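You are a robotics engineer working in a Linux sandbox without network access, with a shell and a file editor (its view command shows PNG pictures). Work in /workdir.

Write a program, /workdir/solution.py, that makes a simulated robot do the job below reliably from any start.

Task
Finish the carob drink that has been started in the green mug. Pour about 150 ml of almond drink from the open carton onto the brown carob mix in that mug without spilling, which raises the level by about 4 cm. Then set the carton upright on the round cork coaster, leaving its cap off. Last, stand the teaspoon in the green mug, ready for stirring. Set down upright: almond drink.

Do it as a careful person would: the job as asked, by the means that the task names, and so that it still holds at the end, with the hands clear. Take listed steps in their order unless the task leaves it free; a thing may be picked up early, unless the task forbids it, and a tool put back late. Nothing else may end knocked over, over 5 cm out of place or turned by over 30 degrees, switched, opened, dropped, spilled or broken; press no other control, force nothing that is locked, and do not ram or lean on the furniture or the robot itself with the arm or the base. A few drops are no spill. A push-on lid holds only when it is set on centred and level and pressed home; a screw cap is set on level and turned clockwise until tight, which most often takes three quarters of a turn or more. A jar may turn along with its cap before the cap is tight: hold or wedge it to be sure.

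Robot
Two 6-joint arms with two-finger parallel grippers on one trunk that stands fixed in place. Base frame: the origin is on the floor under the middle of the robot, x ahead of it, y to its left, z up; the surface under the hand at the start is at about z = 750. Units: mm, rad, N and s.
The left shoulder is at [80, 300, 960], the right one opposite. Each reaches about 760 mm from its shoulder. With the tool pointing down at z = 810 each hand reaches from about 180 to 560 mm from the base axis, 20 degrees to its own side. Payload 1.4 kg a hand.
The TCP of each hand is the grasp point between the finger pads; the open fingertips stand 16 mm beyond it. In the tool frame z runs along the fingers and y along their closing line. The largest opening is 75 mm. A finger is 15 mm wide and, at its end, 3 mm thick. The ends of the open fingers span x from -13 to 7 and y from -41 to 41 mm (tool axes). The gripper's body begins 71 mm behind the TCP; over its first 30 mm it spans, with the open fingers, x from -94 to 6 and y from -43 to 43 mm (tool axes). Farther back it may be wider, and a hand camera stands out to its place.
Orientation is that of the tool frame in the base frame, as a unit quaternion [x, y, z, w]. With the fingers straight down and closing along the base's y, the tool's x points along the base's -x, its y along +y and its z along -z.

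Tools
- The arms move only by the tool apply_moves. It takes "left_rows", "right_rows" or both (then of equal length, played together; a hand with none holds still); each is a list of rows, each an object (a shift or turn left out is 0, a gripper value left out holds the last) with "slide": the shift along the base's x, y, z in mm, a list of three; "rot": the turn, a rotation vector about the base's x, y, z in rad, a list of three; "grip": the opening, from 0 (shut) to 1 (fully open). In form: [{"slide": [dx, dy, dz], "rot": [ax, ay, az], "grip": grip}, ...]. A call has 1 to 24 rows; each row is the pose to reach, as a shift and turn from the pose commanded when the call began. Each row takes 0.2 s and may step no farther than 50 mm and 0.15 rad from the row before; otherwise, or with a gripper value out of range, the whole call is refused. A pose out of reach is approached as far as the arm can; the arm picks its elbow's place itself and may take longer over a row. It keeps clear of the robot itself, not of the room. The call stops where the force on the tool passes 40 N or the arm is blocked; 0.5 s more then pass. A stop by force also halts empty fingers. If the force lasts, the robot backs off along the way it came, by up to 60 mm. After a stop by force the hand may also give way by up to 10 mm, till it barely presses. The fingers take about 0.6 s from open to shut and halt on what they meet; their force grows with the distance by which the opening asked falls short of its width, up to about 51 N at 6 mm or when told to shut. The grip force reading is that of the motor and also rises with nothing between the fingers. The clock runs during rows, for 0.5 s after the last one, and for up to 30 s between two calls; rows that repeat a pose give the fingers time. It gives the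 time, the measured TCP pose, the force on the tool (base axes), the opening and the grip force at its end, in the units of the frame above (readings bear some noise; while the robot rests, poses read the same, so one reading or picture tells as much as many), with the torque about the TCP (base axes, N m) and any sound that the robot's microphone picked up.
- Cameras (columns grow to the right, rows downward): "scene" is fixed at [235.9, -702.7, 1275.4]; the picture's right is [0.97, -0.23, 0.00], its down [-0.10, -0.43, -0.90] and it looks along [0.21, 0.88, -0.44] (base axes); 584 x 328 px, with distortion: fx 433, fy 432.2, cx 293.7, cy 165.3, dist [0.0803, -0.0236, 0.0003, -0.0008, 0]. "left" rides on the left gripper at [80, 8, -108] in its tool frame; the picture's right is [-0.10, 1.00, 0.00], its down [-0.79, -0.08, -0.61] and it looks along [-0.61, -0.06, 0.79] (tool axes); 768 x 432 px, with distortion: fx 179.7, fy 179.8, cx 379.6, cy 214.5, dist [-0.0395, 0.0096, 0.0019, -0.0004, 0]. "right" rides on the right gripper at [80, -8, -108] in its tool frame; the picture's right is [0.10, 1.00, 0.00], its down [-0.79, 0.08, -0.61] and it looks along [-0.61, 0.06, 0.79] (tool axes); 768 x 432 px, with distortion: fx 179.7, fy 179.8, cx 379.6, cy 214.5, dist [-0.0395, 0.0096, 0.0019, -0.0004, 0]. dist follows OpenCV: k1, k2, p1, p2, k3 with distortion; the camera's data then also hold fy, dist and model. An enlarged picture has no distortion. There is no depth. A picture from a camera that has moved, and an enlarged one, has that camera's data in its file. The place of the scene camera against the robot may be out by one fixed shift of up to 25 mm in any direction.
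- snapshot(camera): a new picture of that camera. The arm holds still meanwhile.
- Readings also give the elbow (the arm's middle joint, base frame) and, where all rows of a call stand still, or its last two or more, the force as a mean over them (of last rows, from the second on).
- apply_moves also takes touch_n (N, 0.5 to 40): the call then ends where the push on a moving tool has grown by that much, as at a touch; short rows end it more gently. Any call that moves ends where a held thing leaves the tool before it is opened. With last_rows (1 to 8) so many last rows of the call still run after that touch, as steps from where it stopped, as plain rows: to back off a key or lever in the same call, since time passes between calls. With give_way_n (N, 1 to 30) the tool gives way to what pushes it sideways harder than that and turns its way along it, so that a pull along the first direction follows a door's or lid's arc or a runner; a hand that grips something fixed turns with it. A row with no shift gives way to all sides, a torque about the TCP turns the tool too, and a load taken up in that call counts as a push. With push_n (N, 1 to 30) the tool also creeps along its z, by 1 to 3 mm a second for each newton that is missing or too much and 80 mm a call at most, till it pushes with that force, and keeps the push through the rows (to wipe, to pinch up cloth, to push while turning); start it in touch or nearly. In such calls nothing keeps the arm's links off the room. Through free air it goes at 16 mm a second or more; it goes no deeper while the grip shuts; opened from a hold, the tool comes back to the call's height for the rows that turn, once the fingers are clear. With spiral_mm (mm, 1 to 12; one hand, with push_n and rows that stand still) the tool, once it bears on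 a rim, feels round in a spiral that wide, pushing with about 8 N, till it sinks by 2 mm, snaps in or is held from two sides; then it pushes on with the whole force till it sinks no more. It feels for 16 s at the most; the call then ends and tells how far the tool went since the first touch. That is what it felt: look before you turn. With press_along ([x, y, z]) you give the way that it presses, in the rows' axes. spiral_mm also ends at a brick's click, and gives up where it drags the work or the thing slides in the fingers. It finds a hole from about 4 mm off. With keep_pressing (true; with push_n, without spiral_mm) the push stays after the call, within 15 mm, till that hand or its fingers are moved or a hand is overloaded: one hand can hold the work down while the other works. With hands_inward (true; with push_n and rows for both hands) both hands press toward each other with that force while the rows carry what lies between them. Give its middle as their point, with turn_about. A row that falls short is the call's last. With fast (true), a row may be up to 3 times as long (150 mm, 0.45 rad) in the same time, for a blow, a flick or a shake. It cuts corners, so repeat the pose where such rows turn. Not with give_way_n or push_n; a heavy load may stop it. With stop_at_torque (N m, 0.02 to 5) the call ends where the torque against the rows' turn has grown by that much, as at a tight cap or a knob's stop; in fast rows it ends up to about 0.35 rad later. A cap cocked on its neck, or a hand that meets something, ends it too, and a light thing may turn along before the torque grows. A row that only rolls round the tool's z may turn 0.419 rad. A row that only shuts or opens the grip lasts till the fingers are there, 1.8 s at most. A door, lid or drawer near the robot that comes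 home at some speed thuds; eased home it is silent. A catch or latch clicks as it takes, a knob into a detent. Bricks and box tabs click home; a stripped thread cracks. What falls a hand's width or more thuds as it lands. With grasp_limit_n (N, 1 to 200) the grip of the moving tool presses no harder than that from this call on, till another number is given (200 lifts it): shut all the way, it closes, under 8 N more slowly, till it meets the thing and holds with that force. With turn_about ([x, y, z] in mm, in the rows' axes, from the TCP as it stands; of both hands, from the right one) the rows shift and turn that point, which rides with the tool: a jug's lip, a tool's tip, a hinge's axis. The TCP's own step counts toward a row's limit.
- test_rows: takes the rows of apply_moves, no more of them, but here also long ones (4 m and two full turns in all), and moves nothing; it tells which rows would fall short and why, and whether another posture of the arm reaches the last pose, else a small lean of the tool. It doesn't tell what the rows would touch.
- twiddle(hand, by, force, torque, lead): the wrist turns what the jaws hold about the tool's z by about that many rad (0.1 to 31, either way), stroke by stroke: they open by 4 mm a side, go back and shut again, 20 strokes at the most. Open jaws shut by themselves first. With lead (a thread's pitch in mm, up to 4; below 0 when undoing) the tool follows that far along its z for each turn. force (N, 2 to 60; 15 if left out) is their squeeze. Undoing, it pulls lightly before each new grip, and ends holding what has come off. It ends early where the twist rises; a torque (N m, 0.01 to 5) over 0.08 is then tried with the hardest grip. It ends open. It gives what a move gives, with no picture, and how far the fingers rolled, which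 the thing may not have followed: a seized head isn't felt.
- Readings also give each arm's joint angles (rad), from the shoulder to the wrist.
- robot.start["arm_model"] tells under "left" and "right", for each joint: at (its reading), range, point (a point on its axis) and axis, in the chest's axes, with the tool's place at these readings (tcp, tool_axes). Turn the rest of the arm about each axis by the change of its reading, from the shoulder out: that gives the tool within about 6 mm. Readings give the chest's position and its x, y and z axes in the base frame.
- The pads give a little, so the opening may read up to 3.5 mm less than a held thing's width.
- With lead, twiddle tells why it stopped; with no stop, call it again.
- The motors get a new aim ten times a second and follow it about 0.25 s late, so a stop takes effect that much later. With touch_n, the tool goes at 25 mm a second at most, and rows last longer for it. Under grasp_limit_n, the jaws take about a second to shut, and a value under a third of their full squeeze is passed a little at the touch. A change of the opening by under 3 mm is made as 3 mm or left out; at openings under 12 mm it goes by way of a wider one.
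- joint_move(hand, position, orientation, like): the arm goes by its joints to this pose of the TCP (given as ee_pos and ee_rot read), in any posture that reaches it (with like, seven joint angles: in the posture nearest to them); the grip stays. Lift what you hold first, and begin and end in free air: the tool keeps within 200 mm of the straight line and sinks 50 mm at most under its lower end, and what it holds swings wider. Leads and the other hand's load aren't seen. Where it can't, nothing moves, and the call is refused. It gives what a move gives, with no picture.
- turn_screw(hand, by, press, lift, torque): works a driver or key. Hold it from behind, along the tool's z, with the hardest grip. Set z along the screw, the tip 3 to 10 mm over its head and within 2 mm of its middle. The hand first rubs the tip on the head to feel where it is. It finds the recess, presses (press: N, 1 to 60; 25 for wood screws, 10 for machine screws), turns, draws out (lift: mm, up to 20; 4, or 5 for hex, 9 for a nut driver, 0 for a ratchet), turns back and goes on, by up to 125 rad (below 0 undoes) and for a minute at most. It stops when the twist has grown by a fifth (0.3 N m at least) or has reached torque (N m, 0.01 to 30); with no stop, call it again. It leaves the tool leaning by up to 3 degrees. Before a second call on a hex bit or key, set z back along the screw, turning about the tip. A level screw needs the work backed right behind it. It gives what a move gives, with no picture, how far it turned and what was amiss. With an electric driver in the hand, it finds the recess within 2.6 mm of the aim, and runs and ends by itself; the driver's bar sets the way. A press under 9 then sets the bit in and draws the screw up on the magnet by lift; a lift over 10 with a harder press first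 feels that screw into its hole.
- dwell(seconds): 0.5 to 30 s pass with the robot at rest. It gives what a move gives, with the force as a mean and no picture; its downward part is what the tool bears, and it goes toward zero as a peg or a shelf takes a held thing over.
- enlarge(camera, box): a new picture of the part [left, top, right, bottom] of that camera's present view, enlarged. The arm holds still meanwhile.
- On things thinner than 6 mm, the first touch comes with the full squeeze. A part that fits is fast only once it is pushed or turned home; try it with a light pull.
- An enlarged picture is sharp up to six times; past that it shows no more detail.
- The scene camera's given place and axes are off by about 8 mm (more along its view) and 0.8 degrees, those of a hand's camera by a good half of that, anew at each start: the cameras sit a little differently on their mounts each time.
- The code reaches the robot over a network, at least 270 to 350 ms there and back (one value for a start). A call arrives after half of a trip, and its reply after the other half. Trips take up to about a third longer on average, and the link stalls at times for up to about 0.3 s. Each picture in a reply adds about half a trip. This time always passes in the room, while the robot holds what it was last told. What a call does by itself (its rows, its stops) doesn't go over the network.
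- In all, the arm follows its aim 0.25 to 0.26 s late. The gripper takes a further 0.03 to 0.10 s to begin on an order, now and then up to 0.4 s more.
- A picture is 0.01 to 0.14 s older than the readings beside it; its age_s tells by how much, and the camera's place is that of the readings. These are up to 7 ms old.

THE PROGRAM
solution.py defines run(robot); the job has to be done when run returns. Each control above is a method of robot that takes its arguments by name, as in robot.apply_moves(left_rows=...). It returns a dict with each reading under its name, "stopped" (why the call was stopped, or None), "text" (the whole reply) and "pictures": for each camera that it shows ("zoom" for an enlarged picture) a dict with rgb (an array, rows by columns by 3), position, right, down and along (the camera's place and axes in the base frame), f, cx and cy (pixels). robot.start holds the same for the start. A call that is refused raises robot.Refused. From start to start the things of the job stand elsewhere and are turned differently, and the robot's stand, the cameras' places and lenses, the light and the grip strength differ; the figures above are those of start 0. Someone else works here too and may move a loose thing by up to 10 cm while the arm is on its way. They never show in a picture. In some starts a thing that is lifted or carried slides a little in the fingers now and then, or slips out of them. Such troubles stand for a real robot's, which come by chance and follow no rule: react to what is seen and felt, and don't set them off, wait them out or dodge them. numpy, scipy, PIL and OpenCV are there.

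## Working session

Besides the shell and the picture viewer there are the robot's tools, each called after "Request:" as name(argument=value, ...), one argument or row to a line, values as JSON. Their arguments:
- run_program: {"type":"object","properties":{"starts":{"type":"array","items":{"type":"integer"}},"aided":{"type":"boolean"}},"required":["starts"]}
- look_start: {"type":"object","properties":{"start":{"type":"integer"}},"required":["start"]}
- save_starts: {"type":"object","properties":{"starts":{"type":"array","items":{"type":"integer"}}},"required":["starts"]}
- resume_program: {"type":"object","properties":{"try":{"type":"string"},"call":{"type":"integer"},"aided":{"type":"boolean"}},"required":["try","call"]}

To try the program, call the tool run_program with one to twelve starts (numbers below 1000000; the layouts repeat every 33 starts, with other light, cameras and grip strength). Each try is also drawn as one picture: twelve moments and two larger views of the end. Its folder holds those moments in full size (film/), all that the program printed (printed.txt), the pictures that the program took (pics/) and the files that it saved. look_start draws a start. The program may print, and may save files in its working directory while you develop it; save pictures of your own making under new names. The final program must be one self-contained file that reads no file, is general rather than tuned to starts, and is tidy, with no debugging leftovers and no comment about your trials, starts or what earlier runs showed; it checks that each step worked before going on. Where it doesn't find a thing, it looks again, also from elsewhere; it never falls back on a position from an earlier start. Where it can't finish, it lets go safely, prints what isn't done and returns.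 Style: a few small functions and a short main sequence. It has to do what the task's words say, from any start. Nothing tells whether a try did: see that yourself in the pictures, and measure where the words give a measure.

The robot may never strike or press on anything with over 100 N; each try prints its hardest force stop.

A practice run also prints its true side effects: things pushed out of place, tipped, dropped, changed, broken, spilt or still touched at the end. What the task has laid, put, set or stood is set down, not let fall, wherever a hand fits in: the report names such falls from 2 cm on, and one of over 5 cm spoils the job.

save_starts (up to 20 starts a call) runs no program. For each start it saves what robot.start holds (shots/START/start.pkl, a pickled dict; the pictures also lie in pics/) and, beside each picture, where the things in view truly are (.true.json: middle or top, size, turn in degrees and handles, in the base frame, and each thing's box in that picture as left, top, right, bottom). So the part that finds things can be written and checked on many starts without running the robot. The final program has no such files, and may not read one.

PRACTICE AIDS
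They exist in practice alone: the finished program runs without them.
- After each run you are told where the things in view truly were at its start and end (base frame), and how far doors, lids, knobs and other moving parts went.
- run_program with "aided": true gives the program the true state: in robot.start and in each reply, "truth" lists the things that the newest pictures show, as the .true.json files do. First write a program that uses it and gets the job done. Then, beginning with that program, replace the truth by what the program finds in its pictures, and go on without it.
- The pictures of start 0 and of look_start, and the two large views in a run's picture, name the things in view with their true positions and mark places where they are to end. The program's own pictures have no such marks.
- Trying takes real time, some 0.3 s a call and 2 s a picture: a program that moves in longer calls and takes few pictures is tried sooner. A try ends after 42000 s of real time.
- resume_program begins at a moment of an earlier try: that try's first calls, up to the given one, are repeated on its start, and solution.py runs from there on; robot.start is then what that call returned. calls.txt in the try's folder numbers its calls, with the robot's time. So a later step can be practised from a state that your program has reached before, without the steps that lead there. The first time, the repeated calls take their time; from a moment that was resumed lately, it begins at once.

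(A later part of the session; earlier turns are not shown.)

```bash
cd /workdir; cat src/e_steps.py
```

```text
# ---------------------------------------------------------------- moving about and looking

def free_route(arm, scene, q):
    """The postures by which an arm gets to q, lifted over the things where they are in the way; or None."""
    start, lift, other = arm.joints(), np.array([0, -0.35, 0, 0, 0, 0]), scene.other(arm).bulk()

    def clearance(postures):
        return min(min(scene.room(balls), gap(balls, other)) for balls in map(arm.body, postures))

    needed = min(clearance([start, q]) - 8, 40)
    for route in ([q], [q + lift, q], [start + lift, q + lift, q], [start + lift, PARKED[arm.name], q + lift, q]):
        if clearance(np.vstack([np.linspace(A, B, 12) for A, B in zip([start] + route, route)])) > needed:
            return route
    return None


def travel(arm, scene, q):
    route = free_route(arm, scene, q)
    if route is None:
        raise Trouble(f"the {arm.name} arm finds no free way")
    arm.swing(*route)


def park(arm, scene):
    travel(arm, scene, np.array(PARKED[arm.name]))


def survey(scene):
    """Looks at the table with both hands from several postures, to find the things and the arms' own errors."""
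    views = []
    for arm in scene.arms:
        T = arm.pose()
        if T[2, 3] < 940:
            raised = pose([T[0, 3] - 10, T[1, 3], 1070], pointing(bearing(arm.shoulder, T[:2, 3]), 1.0))
            arm.move(above(T, 940 - T[2, 3]), raised)
    scene.left.swing(PARKED["left"])
    for arm in (scene.right, scene.left):
        fingers = []
        for q in LOOKOUTS[arm.name]:
            arm.swing(q)
            views.append(arm.look(WORK_AREA))
            if q in LOOKOUTS[arm.name][::3]:
                fingers.append(arm.look(box=[290, 160, 470, 260]))
        arm.tips = find_fingertips(fingers)
        arm.swing(PARKED[arm.name])
    scene.spots = calibrate(scene.arms, views)


def sight(arm, name, centre, reach=110):
    """Looks for a thing round a centre from where the arm is; gives its spot and the view, or None."""
    if name == "spoon":
        view = arm.look(around(centre, reach + 60))
        spot = spot_spoon(view, centre, reach)
    else:
        view = arm.look(around(centre, reach + 30, THINGS[name][1]))
        spot, _ = spot_thing(view, name, centre, reach + 70) or (None, None)
    return None if spot is None else (spot, view)


def look_from(arm, scene, *where):
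    """Takes a camera to the first of the viewpoints that it can get to; False if there is none."""
    for q in itertools.islice(viewpoints(arm, scene, *where), 25):
        if route := free_route(arm, scene, q):
            arm.swing(*route)
            return True
    return False


def go_and_sight(arm, scene, name, centre, aside):
    """Like sight, from a place on the arm's own side of the centre, or turned aside from that."""
    target = np.r_[centre[:2], THINGS[name][1] if name in THINGS else TABLE]
    if look_from(arm, scene, target, bearing(target, arm.shoulder) + aside, 270, (55, 48, 62, 40, 33)):
        return sight(arm, name, target)
    return None


def search(arm, scene, name):
    """Looks for a thing where it was last, then all round and from other sides; gives its spot and the view, or None.

    Other things can pass for the spoon in a single view, so that has to show in the same place from a second side.
    """
    last = scene.spots.get(name, USUAL_SPOTS[name])[:2]
    for aside, shift in itertools.product((0, 0.8, -0.8), SEARCH_SHIFTS):
        found = first = go_and_sight(arm, scene, name, last + shift[:2], aside)
        if first and name == "spoon":
            found = go_and_sight(arm, scene, name, first[0], 0.5 - aside)
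        if found and apart(found[0], first[0]) < 25:
            scene.spots[name] = found[0]
            if name == "mug":
                scene.handle = handle_offset(found[1], found[0])
            return found
    return None


def find(arm, scene, name):
    found = search(arm, scene, name)
    if found is None:
        raise Trouble(f"the {name} was not found")
    return found


# ---------------------------------------------------------------- the carton

def look_at_print(arm):
    """A picture of the held carton's near face, up to the fingers."""
    return arm.look(place(arm.pose(), [[0, -60, 0], [0, 60, 0], [120, -40, -30], [120, 45, -30]]))


def correct_hold(scene):
    """Looks how the carton sits in the fingers and corrects the hold; False after a long slide.

    An upright carton whose print has gone out of sight has slid all the way down to the table.
    """
    arm, first, frame = scene.left, scene.first_hold, scene.left.held_pose()
    hold = slid_hold(scene.first_view, look_at_print(arm), first)
    if hold is None:
        if frame[2, 2] > np.cos(25 * DEG):
            arm.hold = np.linalg.inv(above(frame, TABLE - frame[2, 3])) @ arm.pose()
        return False
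    arm.hold = hold
    return np.linalg.norm((hold - first)[:3, 3]) < 20 and hold[:3, 2] @ first[:3, 2] > np.cos(12 * DEG)


def check_carton(scene):
    if not correct_hold(scene):
        raise Trouble("the carton has slid in the fingers")


def grasp_carton(scene, frame, grip):
    """Comes down over the carton that was seen at frame and grips it; False if it turns out not to be there."""
    arm = scene.left
    travel(arm, scene, arm.solve(above(hover(frame @ grip), 25)))
    arm.move(hover(frame @ grip))
    frame = carton_nearby(arm.look(place(frame, lattice([-60, 45], [-50, 50], [150, 205]))), frame)
    if frame is None:
        return False
    T = frame @ grip
    arm.move(above(hover(T), -10))
    arm.move(above(T, 10), step=20)
    if np.linalg.norm(arm.pose()[:3, 3] - above(T, 10)[:3, 3]) < 15:
        arm.move(T)
        if arm.shut(frame, CARTON[1] - 7, CARTON[1] + 4, CARTON_SQUEEZE):
            arm.load_point = place(np.linalg.inv(arm.hold), CARTON_MIDDLE)
            scene.first_view, scene.first_hold = look_at_print(arm), arm.hold
            del scene.spots["carton"]
            return True
    leave_carton(scene)
    return False


def leave_carton(scene):
    """Opens the left hand and draws it up and away from the standing carton."""
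    arm = scene.left
    if arm.hold is not None:
        scene.spots["carton"] = spot_of(arm.held_pose())
    arm.open()
    arm.move(above(hover(arm.pose()), 20), step=25)


def lift_carton(scene):
    """Raises the carton to be carried. It is first lifted too firmly and then let sag, which shows its weight."""
    arm = scene.left
    frame, firm, slack = standing(*spot_of(arm.held_pose())), 1.05 * scene.weight, 0.8 * scene.weight
    way = arm.line(carried(arm, above(frame, 22), scene.weight), step=5, angle=0.05)
    arm.play([arm.joints()] * 3 + way + way[-1:], [firm / 3, firm * 2 / 3] + [firm] * (1 + len(way)) + [slack])
    arm.move(carried(arm, above(frame, CARRY_HEIGHT), arm.load), step=10, angle=0.06)
    scene.weight = max(arm.load, HEAVIEST / 2)


def take_carton(scene):
    """Lifts the carton in a grip fit for pouring; where it offers none, it is first turned where it stands."""
    arm = scene.left
    park(scene.right, scene)
    for _ in range(8):
        spot, _ = find(arm, scene, "carton")
        options = list(pouring_grips(scene, spot))
        if not options:
            frame, grip, further = best(turning_grips(scene, spot), "grip the carton")
            if grasp_carton(scene, frame, grip):
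                arm.move(arm.held_pose() @ standing(0, 0, further, 0) @ arm.hold, step=10, angle=0.06)
                leave_carton(scene)
        elif grasp_carton(scene, *best(options, "grip the carton")):
            return lift_carton(scene)
    raise Trouble("the carton could not be gripped")


def carry(scene, frame):
    """Carries the carton upright and low over the table to a frame, round the mug where that is in the way."""
    arm, start, mug = scene.left, upright(scene.left.held_pose()), scene.spots["mug"]
    halfway = between(start, frame, 1)
    halfway = halfway[len(halfway) // 2]
    away = ring(bearing(mug, halfway[:2, 3]))
    for route in (*([pose(detour * away) @ halfway] for detour in (0, 30, 60, 100)), [above(start, 100), above(frame, 100)]):
        frames = [F for A, B in zip([start] + route, route + [frame]) for F in between(A, B, 20, 0.08)]
        cartons = np.vstack([place(F, CARTON_POINTS) for F in frames])
        clear = len(route) > 1 or scene.room(np.c_[cartons, np.zeros(len(cartons))], ["table"]) > 8
        if clear and scene.ease(arm, [F @ arm.hold for F in frames], arm.load) > 0.02:
            return arm.move(*(carried(arm, F, arm.load) for F in frames), angle=0.125)
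    raise Trouble("the carton finds no free way")


def set_down(scene, frame):
    """Lowers the carton to a frame, lets the surface take its weight and lets go."""
    arm = scene.left
    T = frame @ arm.hold
    way = arm.line(above(T, min(arm.pose()[2, 3] - T[2, 3], 10)), T, step=8, angle=0.06)
    arm.play(way + way[-1:] * 5, np.linspace(arm.load, 0, 6))
    leave_carton(scene)


def watch_mug(arm, scene):
    """A view of the mug and the room over it, by which its spot is corrected; None if the mug is no longer there."""
    mug = scene.spots["mug"]
    view = arm.look(np.vstack([around(mug, 52, MUG_TOP), np.r_[mug[:2], MUG_TOP + 90]]))
    seen = refine(view, "mug", mug)
    if seen is None:
        return None
    scene.spots["mug"] = seen[0]
    return view


def tip(scene, heading, end):
    """Changes the carton's tilt to end, briskly where it is so great that the drink may run."""
    arm, poses, axis = scene.left, [], scene.left.held_pose()[:3, 2]
    tilt = np.arctan2(axis @ ring(heading - POUR_SIDE), axis[2])
    while tilt != end or not poses:
        pace = (6.5 if tilt > DRY_TILT else 4.5) * DEG
        tilt = np.clip(end, tilt - pace, tilt + pace)
        T = pour_pose(scene.spots["mug"], arm.hold, heading, tilt)
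        poses.append(carried(arm, T @ np.linalg.inv(arm.hold), arm.load) if tilt == 0 else T)
    arm.move(*poses, angle=0.125)


def run_stream(scene, heading):
    """Tips the carton until a full stream runs, and keeps that up until the level is about to reach its goal.

    A thin stream breaks up into stray drops, so the steps are brisk until it is full, and never go back.
    While splashes hide the level it is taken to rise as under a full stream.
    """
    arm, tilt, width = scene.left, DRY_TILT, 0.0
    level = last_seen = scene.level
    tip(scene, heading, tilt)
    check_carton(scene)
    for _ in range(60):
        passed = LOOK_TIME
        most = max((scene.goal - level + 4.5 * (THIN_STREAM - width)) / YIELD, scene.wet_tilt - 7 * DEG - tilt)
        step = min(np.interp(width, [1.5, 3.65], [4.5, 0]) * DEG, most)
        if step > 0.5 * DEG:
            tilt, passed = tilt + step, LOOK_TIME + STEP_TIME
            if tilt > LAST_TILT:
                return
            arm.move(pour_pose(scene.spots["mug"], arm.hold, heading, tilt))
        view = watch_mug(scene.right, scene)
        if view is None:
            return
        width = max(stream_width(view, scene.spots["mug"]), THIN_STREAM if width else 0.0)
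        rate = min(FLOW * width ** 2, 1.2 * FULL_FLOW)
        seen = drink_level(view, scene.spots["mug"], last_seen - 3, level + rate * passed + 10)
        level, last_seen = seen or level + FULL_FLOW * passed, seen or last_seen
        if scene.goal - level < max(rate * AFTERFLOW, SHORTFALL):
            scene.wet_tilt = tilt
            return


def pour_once(scene, heading):
    """Brings the carton beside the mug, lets the drink run if the mug is still there, and rights the carton."""
    arm = scene.left
    carry(scene, pour_pose(scene.spots["mug"], arm.hold, heading, 0) @ np.linalg.inv(arm.hold))
    check_carton(scene)
    if watch_mug(scene.right, scene):
        try:
            run_stream(scene, heading)
        finally:
            if arm.hold is not None:
                tip(scene, heading, 0)


def get_ready_to_pour(scene):
    """Chooses the way to tip the carton and puts the right camera where it looks into the mug; gives the heading."""
    left, mug = scene.left, scene.spots["mug"]
    heading, = best(pour_headings(scene), "tip the carton over the mug")
    poses = [pour_pose(mug, left.hold, heading, tilt) for tilt in np.linspace(0, LAST_TILT, 6)]
    postures = [left.solve(T) for T in between(left.pose(), poses[0], 80, 0.4) + poses]
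    swept = np.vstack([left.bulk(left.aim(q, load)) for q in postures if q is not None for load in (0, left.load)])
    if not look_from(scene.right, scene, np.r_[mug[:2], MUG_TOP - 20], heading - POUR_SIDE, 370, (55, 53, 57), swept):
        raise Trouble("the right camera finds no place to look into the mug from")
    return heading


def read_level(scene):
    """Reads the resting level in the mug, and at the first time sets its goal; False if it is not seen."""
    view = watch_mug(scene.right, scene)
    level = view and drink_level(view, scene.spots["mug"], *((scene.level - 8, 80) if scene.goal else (10, 48)))
    if level:
        scene.level, scene.goal = level, scene.goal or level + RISE
    return bool(level)


def pour_drink(scene):
    """Pours until the level in the mug has risen by RISE."""
    take_carton(scene)
    for _ in range(6):
        heading = get_ready_to_pour(scene)
        check_carton(scene)
        if read_level(scene) and scene.level < scene.goal - SHORTFALL:
            pour_once(scene, heading)
        if not read_level(scene):
            find(scene.right, scene, "mug")
        elif scene.level >= scene.goal - SHORTFALL:
            return
    raise Trouble("the level in the mug did not come right")


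def coaster_near(view, spot):
    """The coaster's spot and edges if enough of its rim shows round the given spot, under the carton; else None."""
    return refine(view, "coaster", spot * [1, 1, 0], share=0.25)


def hover_over_coaster(scene, aside):
    """Carries the carton over the coaster, whose spot the right camera then corrects; goes back if it is not there."""
    left, right = scene.arms
    coaster, waiting = scene.spots["coaster"], upright(left.held_pose())
    frame, = best(coaster_frames(scene), "reach the coaster")
    postures = np.linspace(left.joints(), left.solve(above(frame @ left.hold, CARRY_HEIGHT)), 5)
    bulks = [left.bulk(left.aim(q, left.load)) for q in postures]
    if not look_from(right, scene, np.r_[coaster[:2], TABLE], bearing(coaster, right.shoulder) + aside, 380,
                     (48, 42, 54, 36, 30), np.vstack(bulks), bulks[-1]):
        return False
    check_carton(scene)
    carry(scene, above(frame, CARRY_HEIGHT))
    check_carton(scene)
    seen = coaster_near(right.look(around(coaster, 80)), coaster)
    if seen:
        scene.spots["coaster"] = seen[0]
    else:
        carry(scene, waiting)
    return bool(seen)


def set_carton_on_coaster(scene):
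    """Sets the carton on the coaster and looks that it stands there."""
    left, right = scene.arms
    if left.hold is None:
        search(left, scene, "coaster")
        take_carton(scene)
    if not ("coaster" in scene.spots and hover_over_coaster(scene, 0)):
        find(right, scene, "coaster")
        if not any(hover_over_coaster(scene, aside) for aside in (0, 0.7, -0.7)):
            raise Trouble("the coaster was not seen under the carton")
    coaster = scene.spots["coaster"]
    set_down(scene, standing(*coaster[:2], spot_of(left.held_pose())[2], COASTER_TOP))
    first = right.look(around(coaster, 80))
    park(right, scene)
    carton, second = find(left, scene, "carton")
    if apart(carton, coaster) > 22 or not (coaster_near(first, coaster) or coaster_near(second, coaster)):
        raise Trouble("the carton did not come to stand on the coaster")


# ---------------------------------------------------------------- the spoon

def touch_down(arm, T):
    """Lowers the fingertips to T and on in small steps, until two in a row stall; friction alone can stall one."""
    arm.move(above(T, 14), step=20)
    heights = [np.inf, arm.pose()[2, 3]]
    for _ in range(10):
        arm.move(above(T, heights[-1] - T[2, 3] - 5))
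        heights.append(arm.pose()[2, 3])
        if heights[-3] - heights[-1] < 2.5:
            return
    raise Trouble("the fingertips did not meet the table")


def grasp_spoon(scene, frame, grip):
    """Picks up the spoon that was seen at frame; False if it turns out not to be there."""
    arm = scene.right
    arm.open(SPOON_OPENING)
    travel(arm, scene, arm.solve(over_spoon(frame @ grip)))
    expected = spot_of(frame)
    spot, _ = sight(arm, "spoon", expected, 30) or (None, None)
    if spot is None or apart(spot, expected) > 20 or abs(wrap(spot[2] - expected[2])) > 0.15:
        return False
    frame = standing(*spot)
    touch_down(arm, frame @ grip)
    frame = above(frame, (arm.pose() - frame @ grip)[2, 3])
    gripped = arm.shut(frame, 0.8, 13, SPOON_SQUEEZE)
    if not gripped:
        arm.open(SPOON_OPENING)
    arm.move(above(arm.pose(), 35), step=15)
    return gripped


def lay_spoon(scene, frame):
    """Lays the spoon on the table at frame and draws the hand up."""
    arm = scene.right
    T = frame @ arm.hold
    arm.swing(arm.solve(above(T, 35)))
    touch_down(arm, T)
    arm.open(SPOON_OPENING)
    arm.move(over_spoon(T), step=25)
    scene.spots["spoon"] = spot_of(frame)


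def take_spoon(scene):
    """Lifts the spoon in a grip fit to stand it up; where it offers none, it is first laid another way round."""
    arm = scene.right
    find(arm, scene, "mug")
    for _ in range(8):
        spot, view = find(arm, scene, "spoon")
        options = list(standing_grips(scene, spot))
        if not options:
            frame, grip, lay = best(relaying_grips(scene, spot, bare_table(view, spot)), "grip the spoon")
            if grasp_spoon(scene, frame, grip):
                lay_spoon(scene, lay)
            else:
                arm.move(over_spoon(frame @ grip))
        else:
            frame, grip = best(options, "grip the spoon")
            gripped = grasp_spoon(scene, frame, grip)
            arm.move(over_spoon(frame @ grip))
            if gripped:
                return
    raise Trouble("the spoon could not be gripped")


def aim_spoon(scene, aside):
    """Brings the spoon's tip over the mug, watched by the left camera.

    Gives the TCP's pose with the spoon standing, and a view of the mug still empty; None if the mug is not seen there.
    """
    left, right = scene.arms
    mug, _ = find(left, scene, "mug")
    heading, = best(spoon_headings(scene), "bring the spoon over the mug")
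    T = spoon_in_mug(mug, heading) @ right.hold
    swept = np.vstack([right.body(q) for q in np.linspace(right.joints(), right.solve(above(T, 115)), 5)])
    if not look_from(left, scene, np.r_[mug[:2], MUG_TOP + 20], heading + np.pi / 2 + aside, 330, (30, 38, 46), swept):
        return None
    travel(right, scene, right.solve(above(T, 165)))
    empty = left.look(around(mug, 80, MUG_TOP + 100))
    right.move(above(T, 115))
    view = left.look(around(mug, 80, MUG_TOP + 100))
    if refine(view, "mug", mug) is None:
        right.move(above(T, 165))
        return None
    bowl = newcomer(empty, view, mug)
    if len(bowl) < 40:
        raise Trouble("the spoon is not seen over the mug")
    miss = bowl[np.argsort(bowl[:, 2])[:15]].mean(0) - place(right.held_pose(), SPOON_TIP)
    if np.linalg.norm(miss) > 28:
        raise Trouble("the spoon has slid in the fingers")
    return pose(-miss * [1, 1, 0.5]) @ T, empty


def stand_spoon(scene):
    """Stands the spoon in the mug, bowl down, and looks that it is there."""
    left, right = scene.arms
    park(left, scene)
    take_spoon(scene)
    aimed = aim_spoon(scene, 0) or aim_spoon(scene, -0.4) or aim_spoon(scene, 0.4)
    if aimed is None:
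        raise Trouble("the mug was not seen under the spoon")
    T, empty = aimed
    right.move(above(T, 100), above(T, 15), step=15)
    right.move(T)
    right.open(35)
    right.move(backed_off(T), above(backed_off(T), 80), step=20)
    park(right, scene)
    if len(newcomer(empty, left.look(box=empty.box), scene.spots["mug"])) < 40:
        raise Trouble("the spoon is not seen in the mug")
    park(left, scene)
```

```bash
cd /workdir; cat src/f_main.py; cat dev/mk.sh; cat dev/resume.txt; ls dev runs | head -120
```

```text
# ---------------------------------------------------------------- the job

def put_carton_back(scene):
    """Sets the held carton down where it is, or where it was taken if it would come to stand on the coaster's edge."""
    arm = scene.left
    if route := free_route(scene.right, scene, np.array(PARKED["right"])):
        scene.right.swing(*route)
    correct_hold(scene)
    frame = standing(*spot_of(arm.held_pose()))
    if apart(frame[:2, 3], scene.spots.get("coaster", (0, 0))) < 105:
        frame = arm.taken_at
        lift_carton(scene)
        carry(scene, above(frame, CARRY_HEIGHT))
    set_down(scene, frame)


def let_go(scene):
    """Puts down what the hands hold, opens them and takes them out of the way."""
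    left, right = scene.arms
    if left.hold is not None:
        put_carton_back(scene)
    scene.spots.setdefault("carton", np.r_[left.pose()[:2, 3], 0])
    if left.pose()[2, 3] < TABLE + CARTON[2] + 25:
        leave_carton(scene)
    park(left, scene)
    if right.hold is None:
        right.open(SPOON_OPENING)
    right.move(above(right.pose(), max(TABLE + (120 if right.hold is None else 240) - right.pose()[2, 3], 0)), step=25)
    if right.hold is not None:
        travel(right, scene, right.solve(over_spoon(right.taken_at @ right.hold)))
        lay_spoon(scene, right.taken_at)
    park(right, scene)


def succeeds(robot, scene, action):
    try:
        action(scene)
    except (Trouble, robot.Refused) as trouble:
        print(f"{action.__name__}: {trouble}")
        return False
    return True


def attempt(robot, scene, step, tries=10):
    """Does a step, starting it afresh with empty hands after a trouble; tells whether it got done."""
    for _ in range(tries):
        if succeeds(robot, scene, step):
            return True
        if not any(succeeds(robot, scene, let_go) for _ in range(3)):
            break
    return False


STEPS = {"finding the things": survey, "pouring the almond drink": pour_drink,
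         "setting the carton on the coaster": set_carton_on_coaster, "standing the spoon in the mug": stand_spoon}


def run(robot):
    scene = Scene(robot)
    for done, step in enumerate(STEPS.values()):
        if not attempt(robot, scene, step):
            print("Not done:", ", ".join(list(STEPS)[done:]))
            return
    print(f"Done: the level has risen by {scene.level - scene.goal + RISE:.0f} mm, the carton is on the coaster "
          "and the spoon stands in the mug.")
#!/bin/bash
cd /workdir; cat src/[a-y]_*.py dev/harness.py > solution.py; python3 -m py_compile solution.py && echo built
-129 180 survey(scene); attempt(robot, scene, stand_spoon, 3)
dev:
D.pkl
R.pkl
SP.pkl
__pycache__
after.py
calls.py
clear.py
cmd.py
cmd2.py
dev_rot.py
e1.py
e2.py
e3.py
ed.py
errfit.py
exp_head.py
feas.py
fp.py
fric.py
harness.py
kin.py
lay.py
load.py
m.png
m0.png
m1.png
m117.png
m2.png
m205.png
mk.sh
mkpour.py
mont.py
ov.py
pd.py
pics.py
pour.pkl
pours.py
replay.py
resume.txt
rows.py
rp.py
show.py
spoons.py
spoonviews.pkl
src_v1
src_v2
src_v3
src_v4
src_v5
src_v6
stiff.py
stiff2.py
streams.pkl
summ.py
survey.py
t.py
t2.py
t3.py
t_c.py
t_c2.py
t_c3.py
t_c4.py
t_c5.py
t_cal.py
t_cam.py
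t_det.py
t_g.py
t_gain.py
t_lev.py
t_m.py
t_m2.py
t_m3.py
t_plan.py
t_s1.py
t_s2.py
t_s3.py
t_s4.py
t_s5.py
t_s6.py
t_slid.py
t_sp.pkl
t_sp.py
t_sp2.py
t_spoon.py
t_spoon2.py
t_spoon3.py
t_str.py
t_str2.py
t_x.py
tr.py
traces.py
truecam.py
x1.py
x2.py
x3.py
x4.py
x5.py
x6.py
x7.py
xlib.py
xs.py

runs:
010_start27
011_start27
012_start27
013_start27
013_start4
014_start0
014_start11
014_start3
014_start4
015_start11
016_start11
016_start46
016_start50
016_start53
016_start57
016_start59
```

```bash
cd /workdir; cat src/c_see.py
```

```text
# ---------------------------------------------------------------- seeing

CLIPPED = np.log(256)  # the light from which on a picture only shows white


def picture_pose(picture):
    axes = np.c_[picture["right"], picture["down"], picture["along"]]
    return pose(picture["position"], Rotation.from_matrix(axes).as_matrix())


def project(camera, lens, points):
    """Pixels of points as a pinhole camera sees them; those behind it land far outside the picture."""
    local = (np.asarray(points, float) - camera[:3, 3]) @ camera[:3, :3]
    return local[..., :2] / np.maximum(local[..., 2:], 1.0) * lens["f"] + [lens["cx"], lens["cy"]]


def ramp(values, low, high):
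    return np.clip((values - low) / (high - low), 0, 1).astype(np.float32)


class View:
    """A picture of a hand camera, split into the colour channels by which the things are told apart."""

    def __init__(self, arm, picture, box=None):
        self.arm, self.lens, self.box, self.q = arm, picture, box, arm.joints()
        logs = np.log(cv2.GaussianBlur(picture["rgb"].astype(np.float32), (0, 0), 0.7) + 6)
        light = logs.mean(2)
        if arm.white is None:
            grey = (np.ptp(logs, axis=2) < 0.3) & (logs.max(2) < CLIPPED)
            arm.white = np.median((logs - light[..., None])[grey & (light >= np.median(light[grey]))], axis=0)
        red, green, blue = np.moveaxis(np.minimum(logs - arm.white, CLIPPED - arm.white.max()), 2, 0)
        warm, greenness = red - blue, green - np.maximum(red, blue)
        yellowish = ramp(green - blue - 0.8 * (red - green), -0.1, 0.02) * ramp(greenness, 0.1, 0.03)
        cork = ramp(cv2.dilate(cv2.blur(warm, (5, 5)), np.ones((7, 7))), 0.5, 0.62)
        self.grain = max(picture["f"] / 300, 1.0)
        contrast = cv2.morphologyEx(light, cv2.MORPH_GRADIENT, np.ones((int(2 * self.grain) + 1,) * 2))
        self.channels = {"light": light, "pink": red + blue - 2 * green, "green": ramp(greenness, 0, 0.3),
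                         "busy": ramp(contrast, 0.05, 0.17),
                         "cork": ramp(warm, 0.1, 0.6) * yellowish,
                         "beige": ramp(warm, 0.03, 0.3) * yellowish * (1 - cork)}

    def camera(self, error=None):
        return self.arm.pose(self.q, error) @ self.arm.true_mount(error)

    def pixels(self, points):
        return project(self.camera(), self.lens, points)

    def sample(self, channel, pixels):
        """Values of a channel at pixels, NaN outside the picture."""
        return map_coordinates(self.channels[channel], [pixels[..., 1], pixels[..., 0]], order=1, cval=np.nan)

    def from_above(self, channel, z, centre, reach, cell):
        """A channel laid out on the level plane at height z, round a centre; also the steps of that grid."""
        steps = np.arange(-(reach // cell), reach // cell + 1) * cell
        x, y = np.meshgrid(centre[0] + steps, centre[1] + steps, indexing="ij")
        return self.sample(channel, self.pixels(np.dstack([x, y, np.full(x.shape, z)]))), steps


def mug_shape(u, v):
    """The opening from above, with the green wall showing on the +u side. Gives masks: colour, no colour."""
    r = np.hypot(u, v)
    return (r > 40) & (r < 51) & (u > 28), (r < 33) | ((r > 44) & (r < 54) & (u < 0))


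def coaster_shape(u, v):
    r = np.hypot(u, v)
    return r < 46, (r > 55) & (r < 66)


def carton_shape(u, v):
    outside = np.maximum(abs(u) - CARTON[0] / 2, abs(v) - CARTON[1] / 2)
    return (outside < -2) & (np.hypot(u, v) > 20), ((outside > 3) & (outside < 13)) | (np.hypot(u, v) < 10)


def spoon_shape(u, v):
    """The bowl lies on the +u side. The room beyond the two ends counts most, as an edge would run on there."""
    handle = np.maximum(abs(v) - np.interp(u, [-70, 26], [5, 2]), abs(u + 20) - 50)
    outside = np.minimum(handle, 14.5 * (np.hypot((u - 48) / 22, v / 14.5) - 1))
    return outside < 0.8, (outside > 7) * (outside < 20) * np.where(abs(v) < 10, 7, 1)


def matches(layout, steps, shape, angles, strictness=1.0):
    """The places where a shape fits into a layout from above, the best first: score, offset from the centre and angle."""
    cell = steps[1] - steps[0]
    span = np.arange(-(90 // cell), 90 // cell + 1) * cell
    x, y = np.meshgrid(span, span, indexing="ij")
    layout, scores = np.nan_to_num(layout).astype(np.float32), []
    for angle in angles:
        on, off = shape(x * np.cos(angle) + y * np.sin(angle), y * np.cos(angle) - x * np.sin(angle))
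        scores.append(cv2.filter2D(layout, -1, (on / on.sum() - strictness * off / off.sum()).astype(np.float32),
                                   borderType=cv2.BORDER_REPLICATE))
    score = np.max(scores, axis=0)
    for _ in range(5):
        i, j = np.unravel_index(score.argmax(), score.shape)
        yield score[i, j], steps[[i, j]], angles[np.argmax([each[i, j] for each in scores])]
        score[np.hypot(steps[:, None] - steps[i], steps - steps[j]) < 35] = 0


def mug_outline(eye):
    """Edges seen from `eye`, in the thing's own frame: points, their way along the edge and way into the colour."""
    out, towards = ring(np.arange(0, 360, 7.5) * DEG), unit(eye * [1, 1, 0])
    near, heights = out[out @ towards > 0.4], np.linspace(10, 85, 9)
    edges = [(near * 37.9 + 95 * UP, np.cross(UP, near), near), (near * 36.1 + 2 * UP, np.cross(UP, near), -near)]
    cosine = (36.0 + 0.035 * eye[2]) / np.hypot(eye[0], eye[1])
    for side in (-1, 1) if cosine < 0.6 else ():
        normal = turn("z", side * np.arccos(cosine)) @ towards
        edges.append((np.outer(36.0 + 0.035 * heights, normal) + np.outer(heights, UP), UP, -normal))
    return edges


def coaster_outline(eye):
    out = ring(np.arange(0, 360, 9) * DEG)
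    heights = np.where(out @ eye > COASTER_RADIUS, 2.5, 5.6)
    return [(out * 48.4 + np.outer(heights, UP), np.cross(UP, out), -out)]


def carton_outline(eye):
    """The beige parts: the top, the foot of the broad faces and the flap folded down on the narrow faces."""
    edges, spread = [], np.linspace(-0.85, 0.85, 12)
    for normal in ring(np.arange(4) * np.pi / 2):
        along = np.cross(UP, normal)
        edge = normal * [45.3, 29.0, 0] + np.outer(spread, along * CARTON / 2)
        facing, narrow = (eye - edge[0]) @ normal, abs(normal[0]) > 0.5
        if eye[2] > CARTON[2] + 8 and not (facing > 0 and narrow):
            edges.append((edge + CARTON[2] * UP, along, -normal))
        if facing > 25 and not narrow:
            edges.append((edge + UP, along, UP))
        if facing > 25 and narrow:
            edges += [(normal * 46 + 162.5 * UP + np.outer(np.linspace(4, 24, 8), slope), slope, UP)
                      for slope in (UP + along, UP - along)]
            if eye[2] < CARTON[2]:
                edges.append((edge + CARTON[2] * UP, along, -UP))
    return edges


# For each thing: colour channel, height of its top, shape from above, angles to try and outline
THINGS = {
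    "mug": ("green", MUG_TOP, mug_shape, np.arange(0, 360, 20) * DEG, mug_outline),
    "coaster": ("cork", COASTER_TOP, coaster_shape, [0.0], coaster_outline),
    "carton": ("beige", TABLE + CARTON[2], carton_shape, np.arange(0, 180, 7.5) * DEG, carton_outline),
}
# How firmly a fit holds x, y and yaw to their first guess; round things have no yaw to fit
HOLD = {"mug": [0.02, 0.02, 1000], "coaster": [0.02, 0.02, 1000], "carton": [0.02, 0.02, 1]}


def trace(view, name, T, reach):
    """Finds the edges of a thing that is near the pose T: rows of own point, pixel and edge normal; and their share."""
    channel, outline = THINGS[name][0], THINGS[name][4]
    edges = outline(place(np.linalg.inv(T), view.camera()[:3, 3]))
    points, along, inward = (np.vstack([np.broadcast_to(edge[i], edge[0].shape) for edge in edges]) for i in range(3))
    pixels = view.pixels(place(T, points))
    normals = unit(view.pixels(place(T, points + along)) - pixels)[:, ::-1] * [-1, 1]
    normals *= np.sign(np.sum((view.pixels(place(T, points + inward)) - pixels) * normals, axis=1))[:, None]
    offsets = np.arange(-reach - 1.5, reach + 1.6, 0.25) * view.grain
    profiles = view.sample(channel, pixels[:, None] + normals[:, None] * offsets[:, None])
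    rises = np.nan_to_num(profiles[:, 12:] - profiles[:, :-12])
    peaks, index = rises.argmax(1), np.arange(rises.shape[1])
    good = ~np.isnan(profiles).any(1) & (rises.max(1) > 0.35) & (peaks > 1) & (peaks < index[-2])
    weights = np.clip(rises - 0.6 * rises.max(1, keepdims=True), 0, None) * (abs(index - peaks[:, None]) < 8) + 1e-9
    found = pixels + normals * (weights @ offsets[6:-6] / weights.sum(1))[:, None]
    return np.c_[points, found, normals][good], good.mean()


def misfit(view, camera, edges, T):
    """How far the traced edges lie from those of a thing at the pose T, in units of the tracing noise."""
    gaps = project(camera, view.lens, place(T, edges[:, :3])) - edges[:, 3:5]
    return np.sum(gaps * edges[:, 5:7], axis=1) / view.grain


def refine(view, name, guess, frame=standing, hold=None, share=0.4, reach=8):
    """Fits the three numbers of a thing's frame to its edges; gives them and the edges, or None if too few fit."""
    values, camera, hold = guess, view.camera(), HOLD[name] if hold is None else hold
    for width in (reach, 5, 4):
        edges, found = trace(view, name, frame(*values), width)
        if found < 0.7 * share:
            return None
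        values = least_squares(lambda x: np.r_[misfit(view, camera, edges, frame(*x)), (x - guess) * hold],
                               values, loss="soft_l1", x_scale=[1, 1, 0.02]).x
    fitting = abs(misfit(view, camera, edges, frame(*values))) < 3
    return (values, edges) if found * fitting.mean() >= share else None


def spot_thing(view, name, centre=(500, 100), reach=450):
    """Looks for the mug, coaster or carton in one view; gives its spot (x, y, yaw) and traced edges, or None.

    Other things share the colours of carton and coaster: the worse a place matches, the more edges have to show there.
    """
    channel, top, shape, angles, _ = THINGS[name]
    for score, offset, angle in matches(*view.from_above(channel, top, centre, reach, 3), shape, angles):
        guess = np.r_[centre[:2] + offset, angle if name == "carton" else 0.0]
        found = score > 0.5 and refine(view, name, guess, share=0.5 if name == "mug" else 0.46 / score)
        if found:
            return found
    return None


def carton_nearby(view, frame):
    """The carton's frame as seen from close by; None if it does not stand about where the given frame has it."""
    def quality(T):
        edges, found = trace(view, "carton", T, 4)
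        return found * np.mean(1 / (1 + misfit(view, view.camera(), edges, T) ** 2))

    fits = [refine(view, "carton", guess, lambda *shift: frame @ pose(shift), [0.2, 0.1, 0.2], share=0.28, reach=16)
            for guess in lattice([0], [0, -5, 5, -10, 10], [0, -5, 5])]
    found = max((frame @ pose(fit[0]) for fit in fits if fit and len(fit[1]) >= 12), key=quality, default=None)
    return found if found is not None and np.linalg.norm(found - frame) < 18 else None


def spot_spoon(view, centre, reach):
    """Looks for the spoon lying on the table, coarsely and then finely; gives its spot (x, y, yaw), or None."""
    angles = np.arange(0, 360, 5) * DEG
    for cell, span in ((2.5, reach + 90), (1.0, 100)):
        layout, steps = view.from_above("busy", TABLE + 7, centre, span, cell)
        disc = cv2.getStructuringElement(cv2.MORPH_ELLIPSE, (int(12 / cell) + 1,) * 2)
        solid = cv2.morphologyEx(np.nan_to_num(layout), cv2.MORPH_CLOSE, disc)
        score, offset, angle = next(matches(solid, steps, spoon_shape, angles, strictness=2.2))
        centre, angles = centre[:2] + offset, angle + np.arange(-4, 5) * DEG
    return np.r_[centre, angle] if score > 0.58 else None


def bare_table(view, spoon):
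    """Gives a function that tells for points near the spoon how far the table round them is bare, but for the spoon."""
    layout, steps = view.from_above("busy", TABLE, spoon, 250, 2)
    u, v, _ = np.moveaxis(lattice(steps, steps, [0]).reshape(*layout.shape, 3) @ turn("z", spoon[2]), 2, 0)
    bare = (cv2.blur(np.nan_to_num(layout, nan=1), (3, 3)) < 0.55) | ((abs(u) < 86) & (abs(v) < 30))
    room = 2 * cv2.distanceTransform(bare.astype(np.uint8), cv2.DIST_L2, 3)
    return lambda points: map_coordinates(room, (points[:, :2] - spoon[:2] - steps[0]).T / 2, order=0)


def handle_offset(view, mug):
    """From the mug's axis to the middle of its handle; zero if that does not show beside the mug's body."""
    out, foot = ring(np.arange(0, 360, 5) * DEG), np.r_[mug[:2], TABLE]
    loops, eye = out[:, None] * MUG_HANDLE[:, :1] + MUG_HANDLE[:, 1:] * UP, view.camera()[:3, 3] - foot
    sights = np.array([loops + (eye - loops) * (z - loops[..., 2:]) / (eye[2] - loops[..., 2:]) for z in range(0, 100, 19)])
    beside = np.linalg.norm(sights[..., :2], axis=-1).min(0) > MUG_OUTER + 4
    green = np.mean(beside * (view.sample("green", view.pixels(foot + loops)) > 0.4), axis=1)
    return 55 * unit(out[green == green.max()].mean(0)[:2]) if green.max() >= 0.5 else np.zeros(2)


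def drink_level(view, mug, lowest, highest):
    """Height of the drink over the table, read where it meets the far wall of the mug; None if that is unclear.

    The drink is pinker than the wall, unless it is not mixed yet; a fine dark line runs along its edge.
    """
    eye, heights = view.camera()[:3, 3], np.arange(lowest - 3, highest + 4, 0.5)
    out = ring(bearing(eye, mug) + np.linspace(-45, 45, 41) * DEG)
    points = np.r_[mug[:2], TABLE] + (33.2 + 0.035 * heights)[:, None, None] * out + heights[:, None, None] * UP
    at_rim = points + (eye - points) * (MUG_TOP - points[..., 2:]) / (eye[2] - points[..., 2:])
    visible = np.linalg.norm(at_rim[..., :2] - mug[:2], axis=2) < MUG_INNER - 1.5

    def along_wall(channel, pattern):
        values = np.where(visible, view.sample(channel, view.pixels(points)), np.nan)
        fits = np.ma.masked_invalid(np.lib.stride_tricks.sliding_window_view(values, 14, axis=0) @ pattern)
        return np.where(fits.count(1) >= 10, np.ma.median(fits, axis=1).filled(0), 0)

    strength = (along_wall("pink", np.repeat([1, 0, -1], [6, 2, 6]) / 6)
                + along_wall("light", np.repeat([1, 0, -2, 0, 1, 0], [3, 2, 3, 2, 3, 1]) / 15))
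    if strength.max() < 0.02:
        return None
    weights = np.clip(strength - 0.7 * strength.max(), 0, None) * (abs(np.arange(len(strength)) - strength.argmax()) < 8)
    return weights @ (heights[:len(strength)] + 3.25) / weights.sum()


def stream_width(view, mug):
    """The width of the stream, a bright bar across the mug's mouth; 0 if there is none, or only drops.

    Where the picture is clipped at white, the stream is brighter than it reads.
    """
    mouth = standing(mug[0], mug[1], bearing(mug, view.camera()[:2, 3]), MUG_TOP)
    points = place(mouth, lattice(np.arange(-15, 15, 0.5), np.arange(-26, 26, 0.25), [0])).reshape(60, -1, 3)
    light = np.exp(view.sample("light", view.pixels(points)))
    excess = light / cv2.morphologyEx(light, cv2.MORPH_OPEN, np.ones((1, 77))) - 1
    profile = np.percentile(cv2.dilate(excess * np.where(np.log(light) > CLIPPED, 6, 1), np.ones((1, 21))), 25, axis=0)
    if not profile.max() > 0.42:
        return 0.0
    near = excess[:, abs(np.arange(len(profile)) - profile.argmax()) < 30]
    return 0.25 * np.median(np.sum(near > near.max(1, keepdims=True) / 2, axis=1))


def matching_pixels(*views):
    """Rows of two pixels, one in each view, that show the same detail."""
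    details = (view.channels["light"] - cv2.blur(view.channels["light"], (41, 41)) for view in views)
    sift = cv2.SIFT_create(contrastThreshold=0.02)
    (old, olds), (new, news) = (sift.detectAndCompute(np.uint8(255 * ramp(d, -0.85, 0.85)), None) for d in details)
    pairs = cv2.BFMatcher().knnMatch(olds, news, 2) if min(len(old), len(new)) > 1 else []
    return np.reshape([old[a.queryIdx].pt + new[a.trainIdx].pt for a, b in pairs if a.distance < 0.75 * b.distance], (-1, 4))


def slid_hold(first, view, hold):
    """The hold on the carton by the print on its near face, given the hold at a first view; None if too little matches.

    The carton can slide down and pivot between the pads; it also rocks sideways a little, which is fitted but not kept.
    """
    def after(down, pivot, rock=0.0):
        return pose([0, rock, down]) @ hold @ pose(rotation=turn("y", pivot * DEG))

    mount, pixels = view.arm.true_mount(), matching_pixels(first, view)
    camera, lens = hold @ mount, first.lens
    rays = np.c_[pixels[:, :2] - [lens["cx"], lens["cy"]], np.full(len(pixels), lens["f"])] @ camera[:3, :3].T
    points = camera[:3, 3] - rays / rays[:, :1] * (camera[0, 3] + CARTON[0] / 2)
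    on_face = abs(points[:, 1]) < 26
    if on_face.sum() < 12:
        return None
    fit = least_squares(lambda slide: (project(after(*slide) @ mount, view.lens, points) - pixels[:, 2:])[on_face].ravel(),
                        np.zeros(3), loss="cauchy", f_scale=2)
    return after(*fit.x[:2]) if np.sum(abs(fit.fun).reshape(-1, 2).max(1) < 3) >= 12 else None


def newcomer(empty, view, mug):
    """The points of the largest thin thing that has come into view over the mug, taken as upright over its middle."""
    before, near = empty.channels["light"], np.ones((5, 5))
    shade = cv2.medianBlur(np.uint8(255 * ramp(view.channels["light"] - before, -1, 1)), 31) / np.float32(127.5) - 1
    after = view.channels["light"] - shade
    view.channels["change"] = np.maximum(after - cv2.dilate(before, near), cv2.erode(before, near) - after)
    aside, height = np.meshgrid(np.arange(-70, 71), np.arange(-30, 71))
    across = ring(bearing(mug, view.camera()[:2, 3]) + np.pi / 2)
    points = np.r_[mug[:2], MUG_TOP] + aside[..., None] * across + height[..., None] * UP
    changed = view.sample("change", view.pixels(points)) > 0.07
    labels = cv2.connectedComponents(cv2.dilate(np.uint8(changed), near))[1]
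    return points[changed & (labels == np.bincount(labels[changed], minlength=1).argmax())]


def find_fingertips(views):
    """Pixels of the open fingertips, from pictures of them against different backgrounds; None if unclear."""
    light = np.max([view.channels["light"] - np.percentile(view.channels["light"], 80) for view in views], axis=0)
    dark = cv2.morphologyEx((light < -0.5).astype(np.uint8), cv2.MORPH_OPEN, np.ones((3, 3), np.uint8))
    count, labels, stats, _ = cv2.connectedComponentsWithStats(dark)
    rooted = [i for i in range(1, count) if i in labels[-1]]
    tips = []
    for i in sorted(rooted, key=lambda i: stats[i, cv2.CC_STAT_AREA])[-2:]:
        top = stats[i, cv2.CC_STAT_TOP]
        tips.append([np.nonzero(labels[top:top + 4] == i)[1].mean(), top])
    expected = project(views[0].arm.mount, views[0].lens, FINGERTIPS)
    if len(tips) != 2 or abs(np.array(sorted(tips)) - expected).max() > 75:
        return None
    return views[0].lens, np.array(sorted(tips))


def gather(views, slack):
    """The places where things were seen to stand, as (name, spot), and the sightings, as (view, place's index, edges).

    A thing that is seen farther than slack from where it was seen before counts as standing in a new place.
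    """
    stands, sightings = [], []
    for view, name in itertools.product(views, THINGS):
        found = spot_thing(view, name)
        if found is None:
            continue
        spot, edges = found
        same = [i for i, (other, known) in enumerate(stands)
                if other == name and apart(spot, known) < slack and abs(wrap(spot[2] - known[2], np.pi)) < slack / 100]
        if not same:
            same, stands = [len(stands)], stands + [(name, spot)]
        edges[:, :2] *= np.sign(np.cos(spot[2] - stands[same[0]][1][2]))
        sightings.append((view, same[0], edges))
    return stands, sightings


def adjust(arms, stands, sightings, tolerance):
    """Fits the arms' errors and the spots together to all traced edges; sets the errors and gives the spots."""
    size, first = len(ERROR_SPREAD), np.array([spot for _, spot in stands])
    hold, views = np.array([HOLD[name] for name, _ in stands]), {view for view, _, _ in sightings}

    def unpack(x):
        return dict(zip(arms, x[:2 * size].reshape(2, -1) * ERROR_SPREAD)), x[2 * size:].reshape(-1, 3)

    def residuals(x):
        errors, spots = unpack(x)
        cameras, frames = {view: view.camera(errors[view.arm]) for view in views}, [standing(*spot) for spot in spots]
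        gaps = np.concatenate([misfit(view, cameras[view], edges, frames[i]) for view, i, edges in sightings]) / tolerance
        tips = [(project(arm.true_mount(errors[arm]), arm.tips[0], FINGERTIPS) - arm.tips[1]).ravel() / 2
                for arm in arms if arm.tips]
        return np.concatenate([0.6 * gaps / (1 + gaps ** 2) ** 0.25, x[:2 * size], ((spots - first) * hold).ravel(), *tips])

    start = np.r_[np.concatenate([arm.error / ERROR_SPREAD for arm in arms]), first.ravel()]
    errors, spots = unpack(least_squares(residuals, start, x_scale="jac", ftol=1e-5, max_nfev=40).x)
    for arm in arms:
        arm.error = errors[arm]
    return spots


def calibrate(arms, views):
    """Works out the arms' errors, going through the views anew as the fit gets better; gives the things' spots."""
    for slack, tolerance in ((120, 3.0), (15, 1.0), (8, 1.0)):
        stands, sightings = gather(views, slack)
        if any(sum(view.arm is arm for view, _, _ in sightings) < 4 for arm in arms):
            raise Trouble("too little of the things is in sight")
        spots = adjust(arms, stands, sightings, tolerance)
    support = np.bincount([i for _, i, _ in sightings], [len(edges) for _, _, edges in sightings])
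    return {stands[i][0]: spots[i] for i in np.argsort(support)}
```

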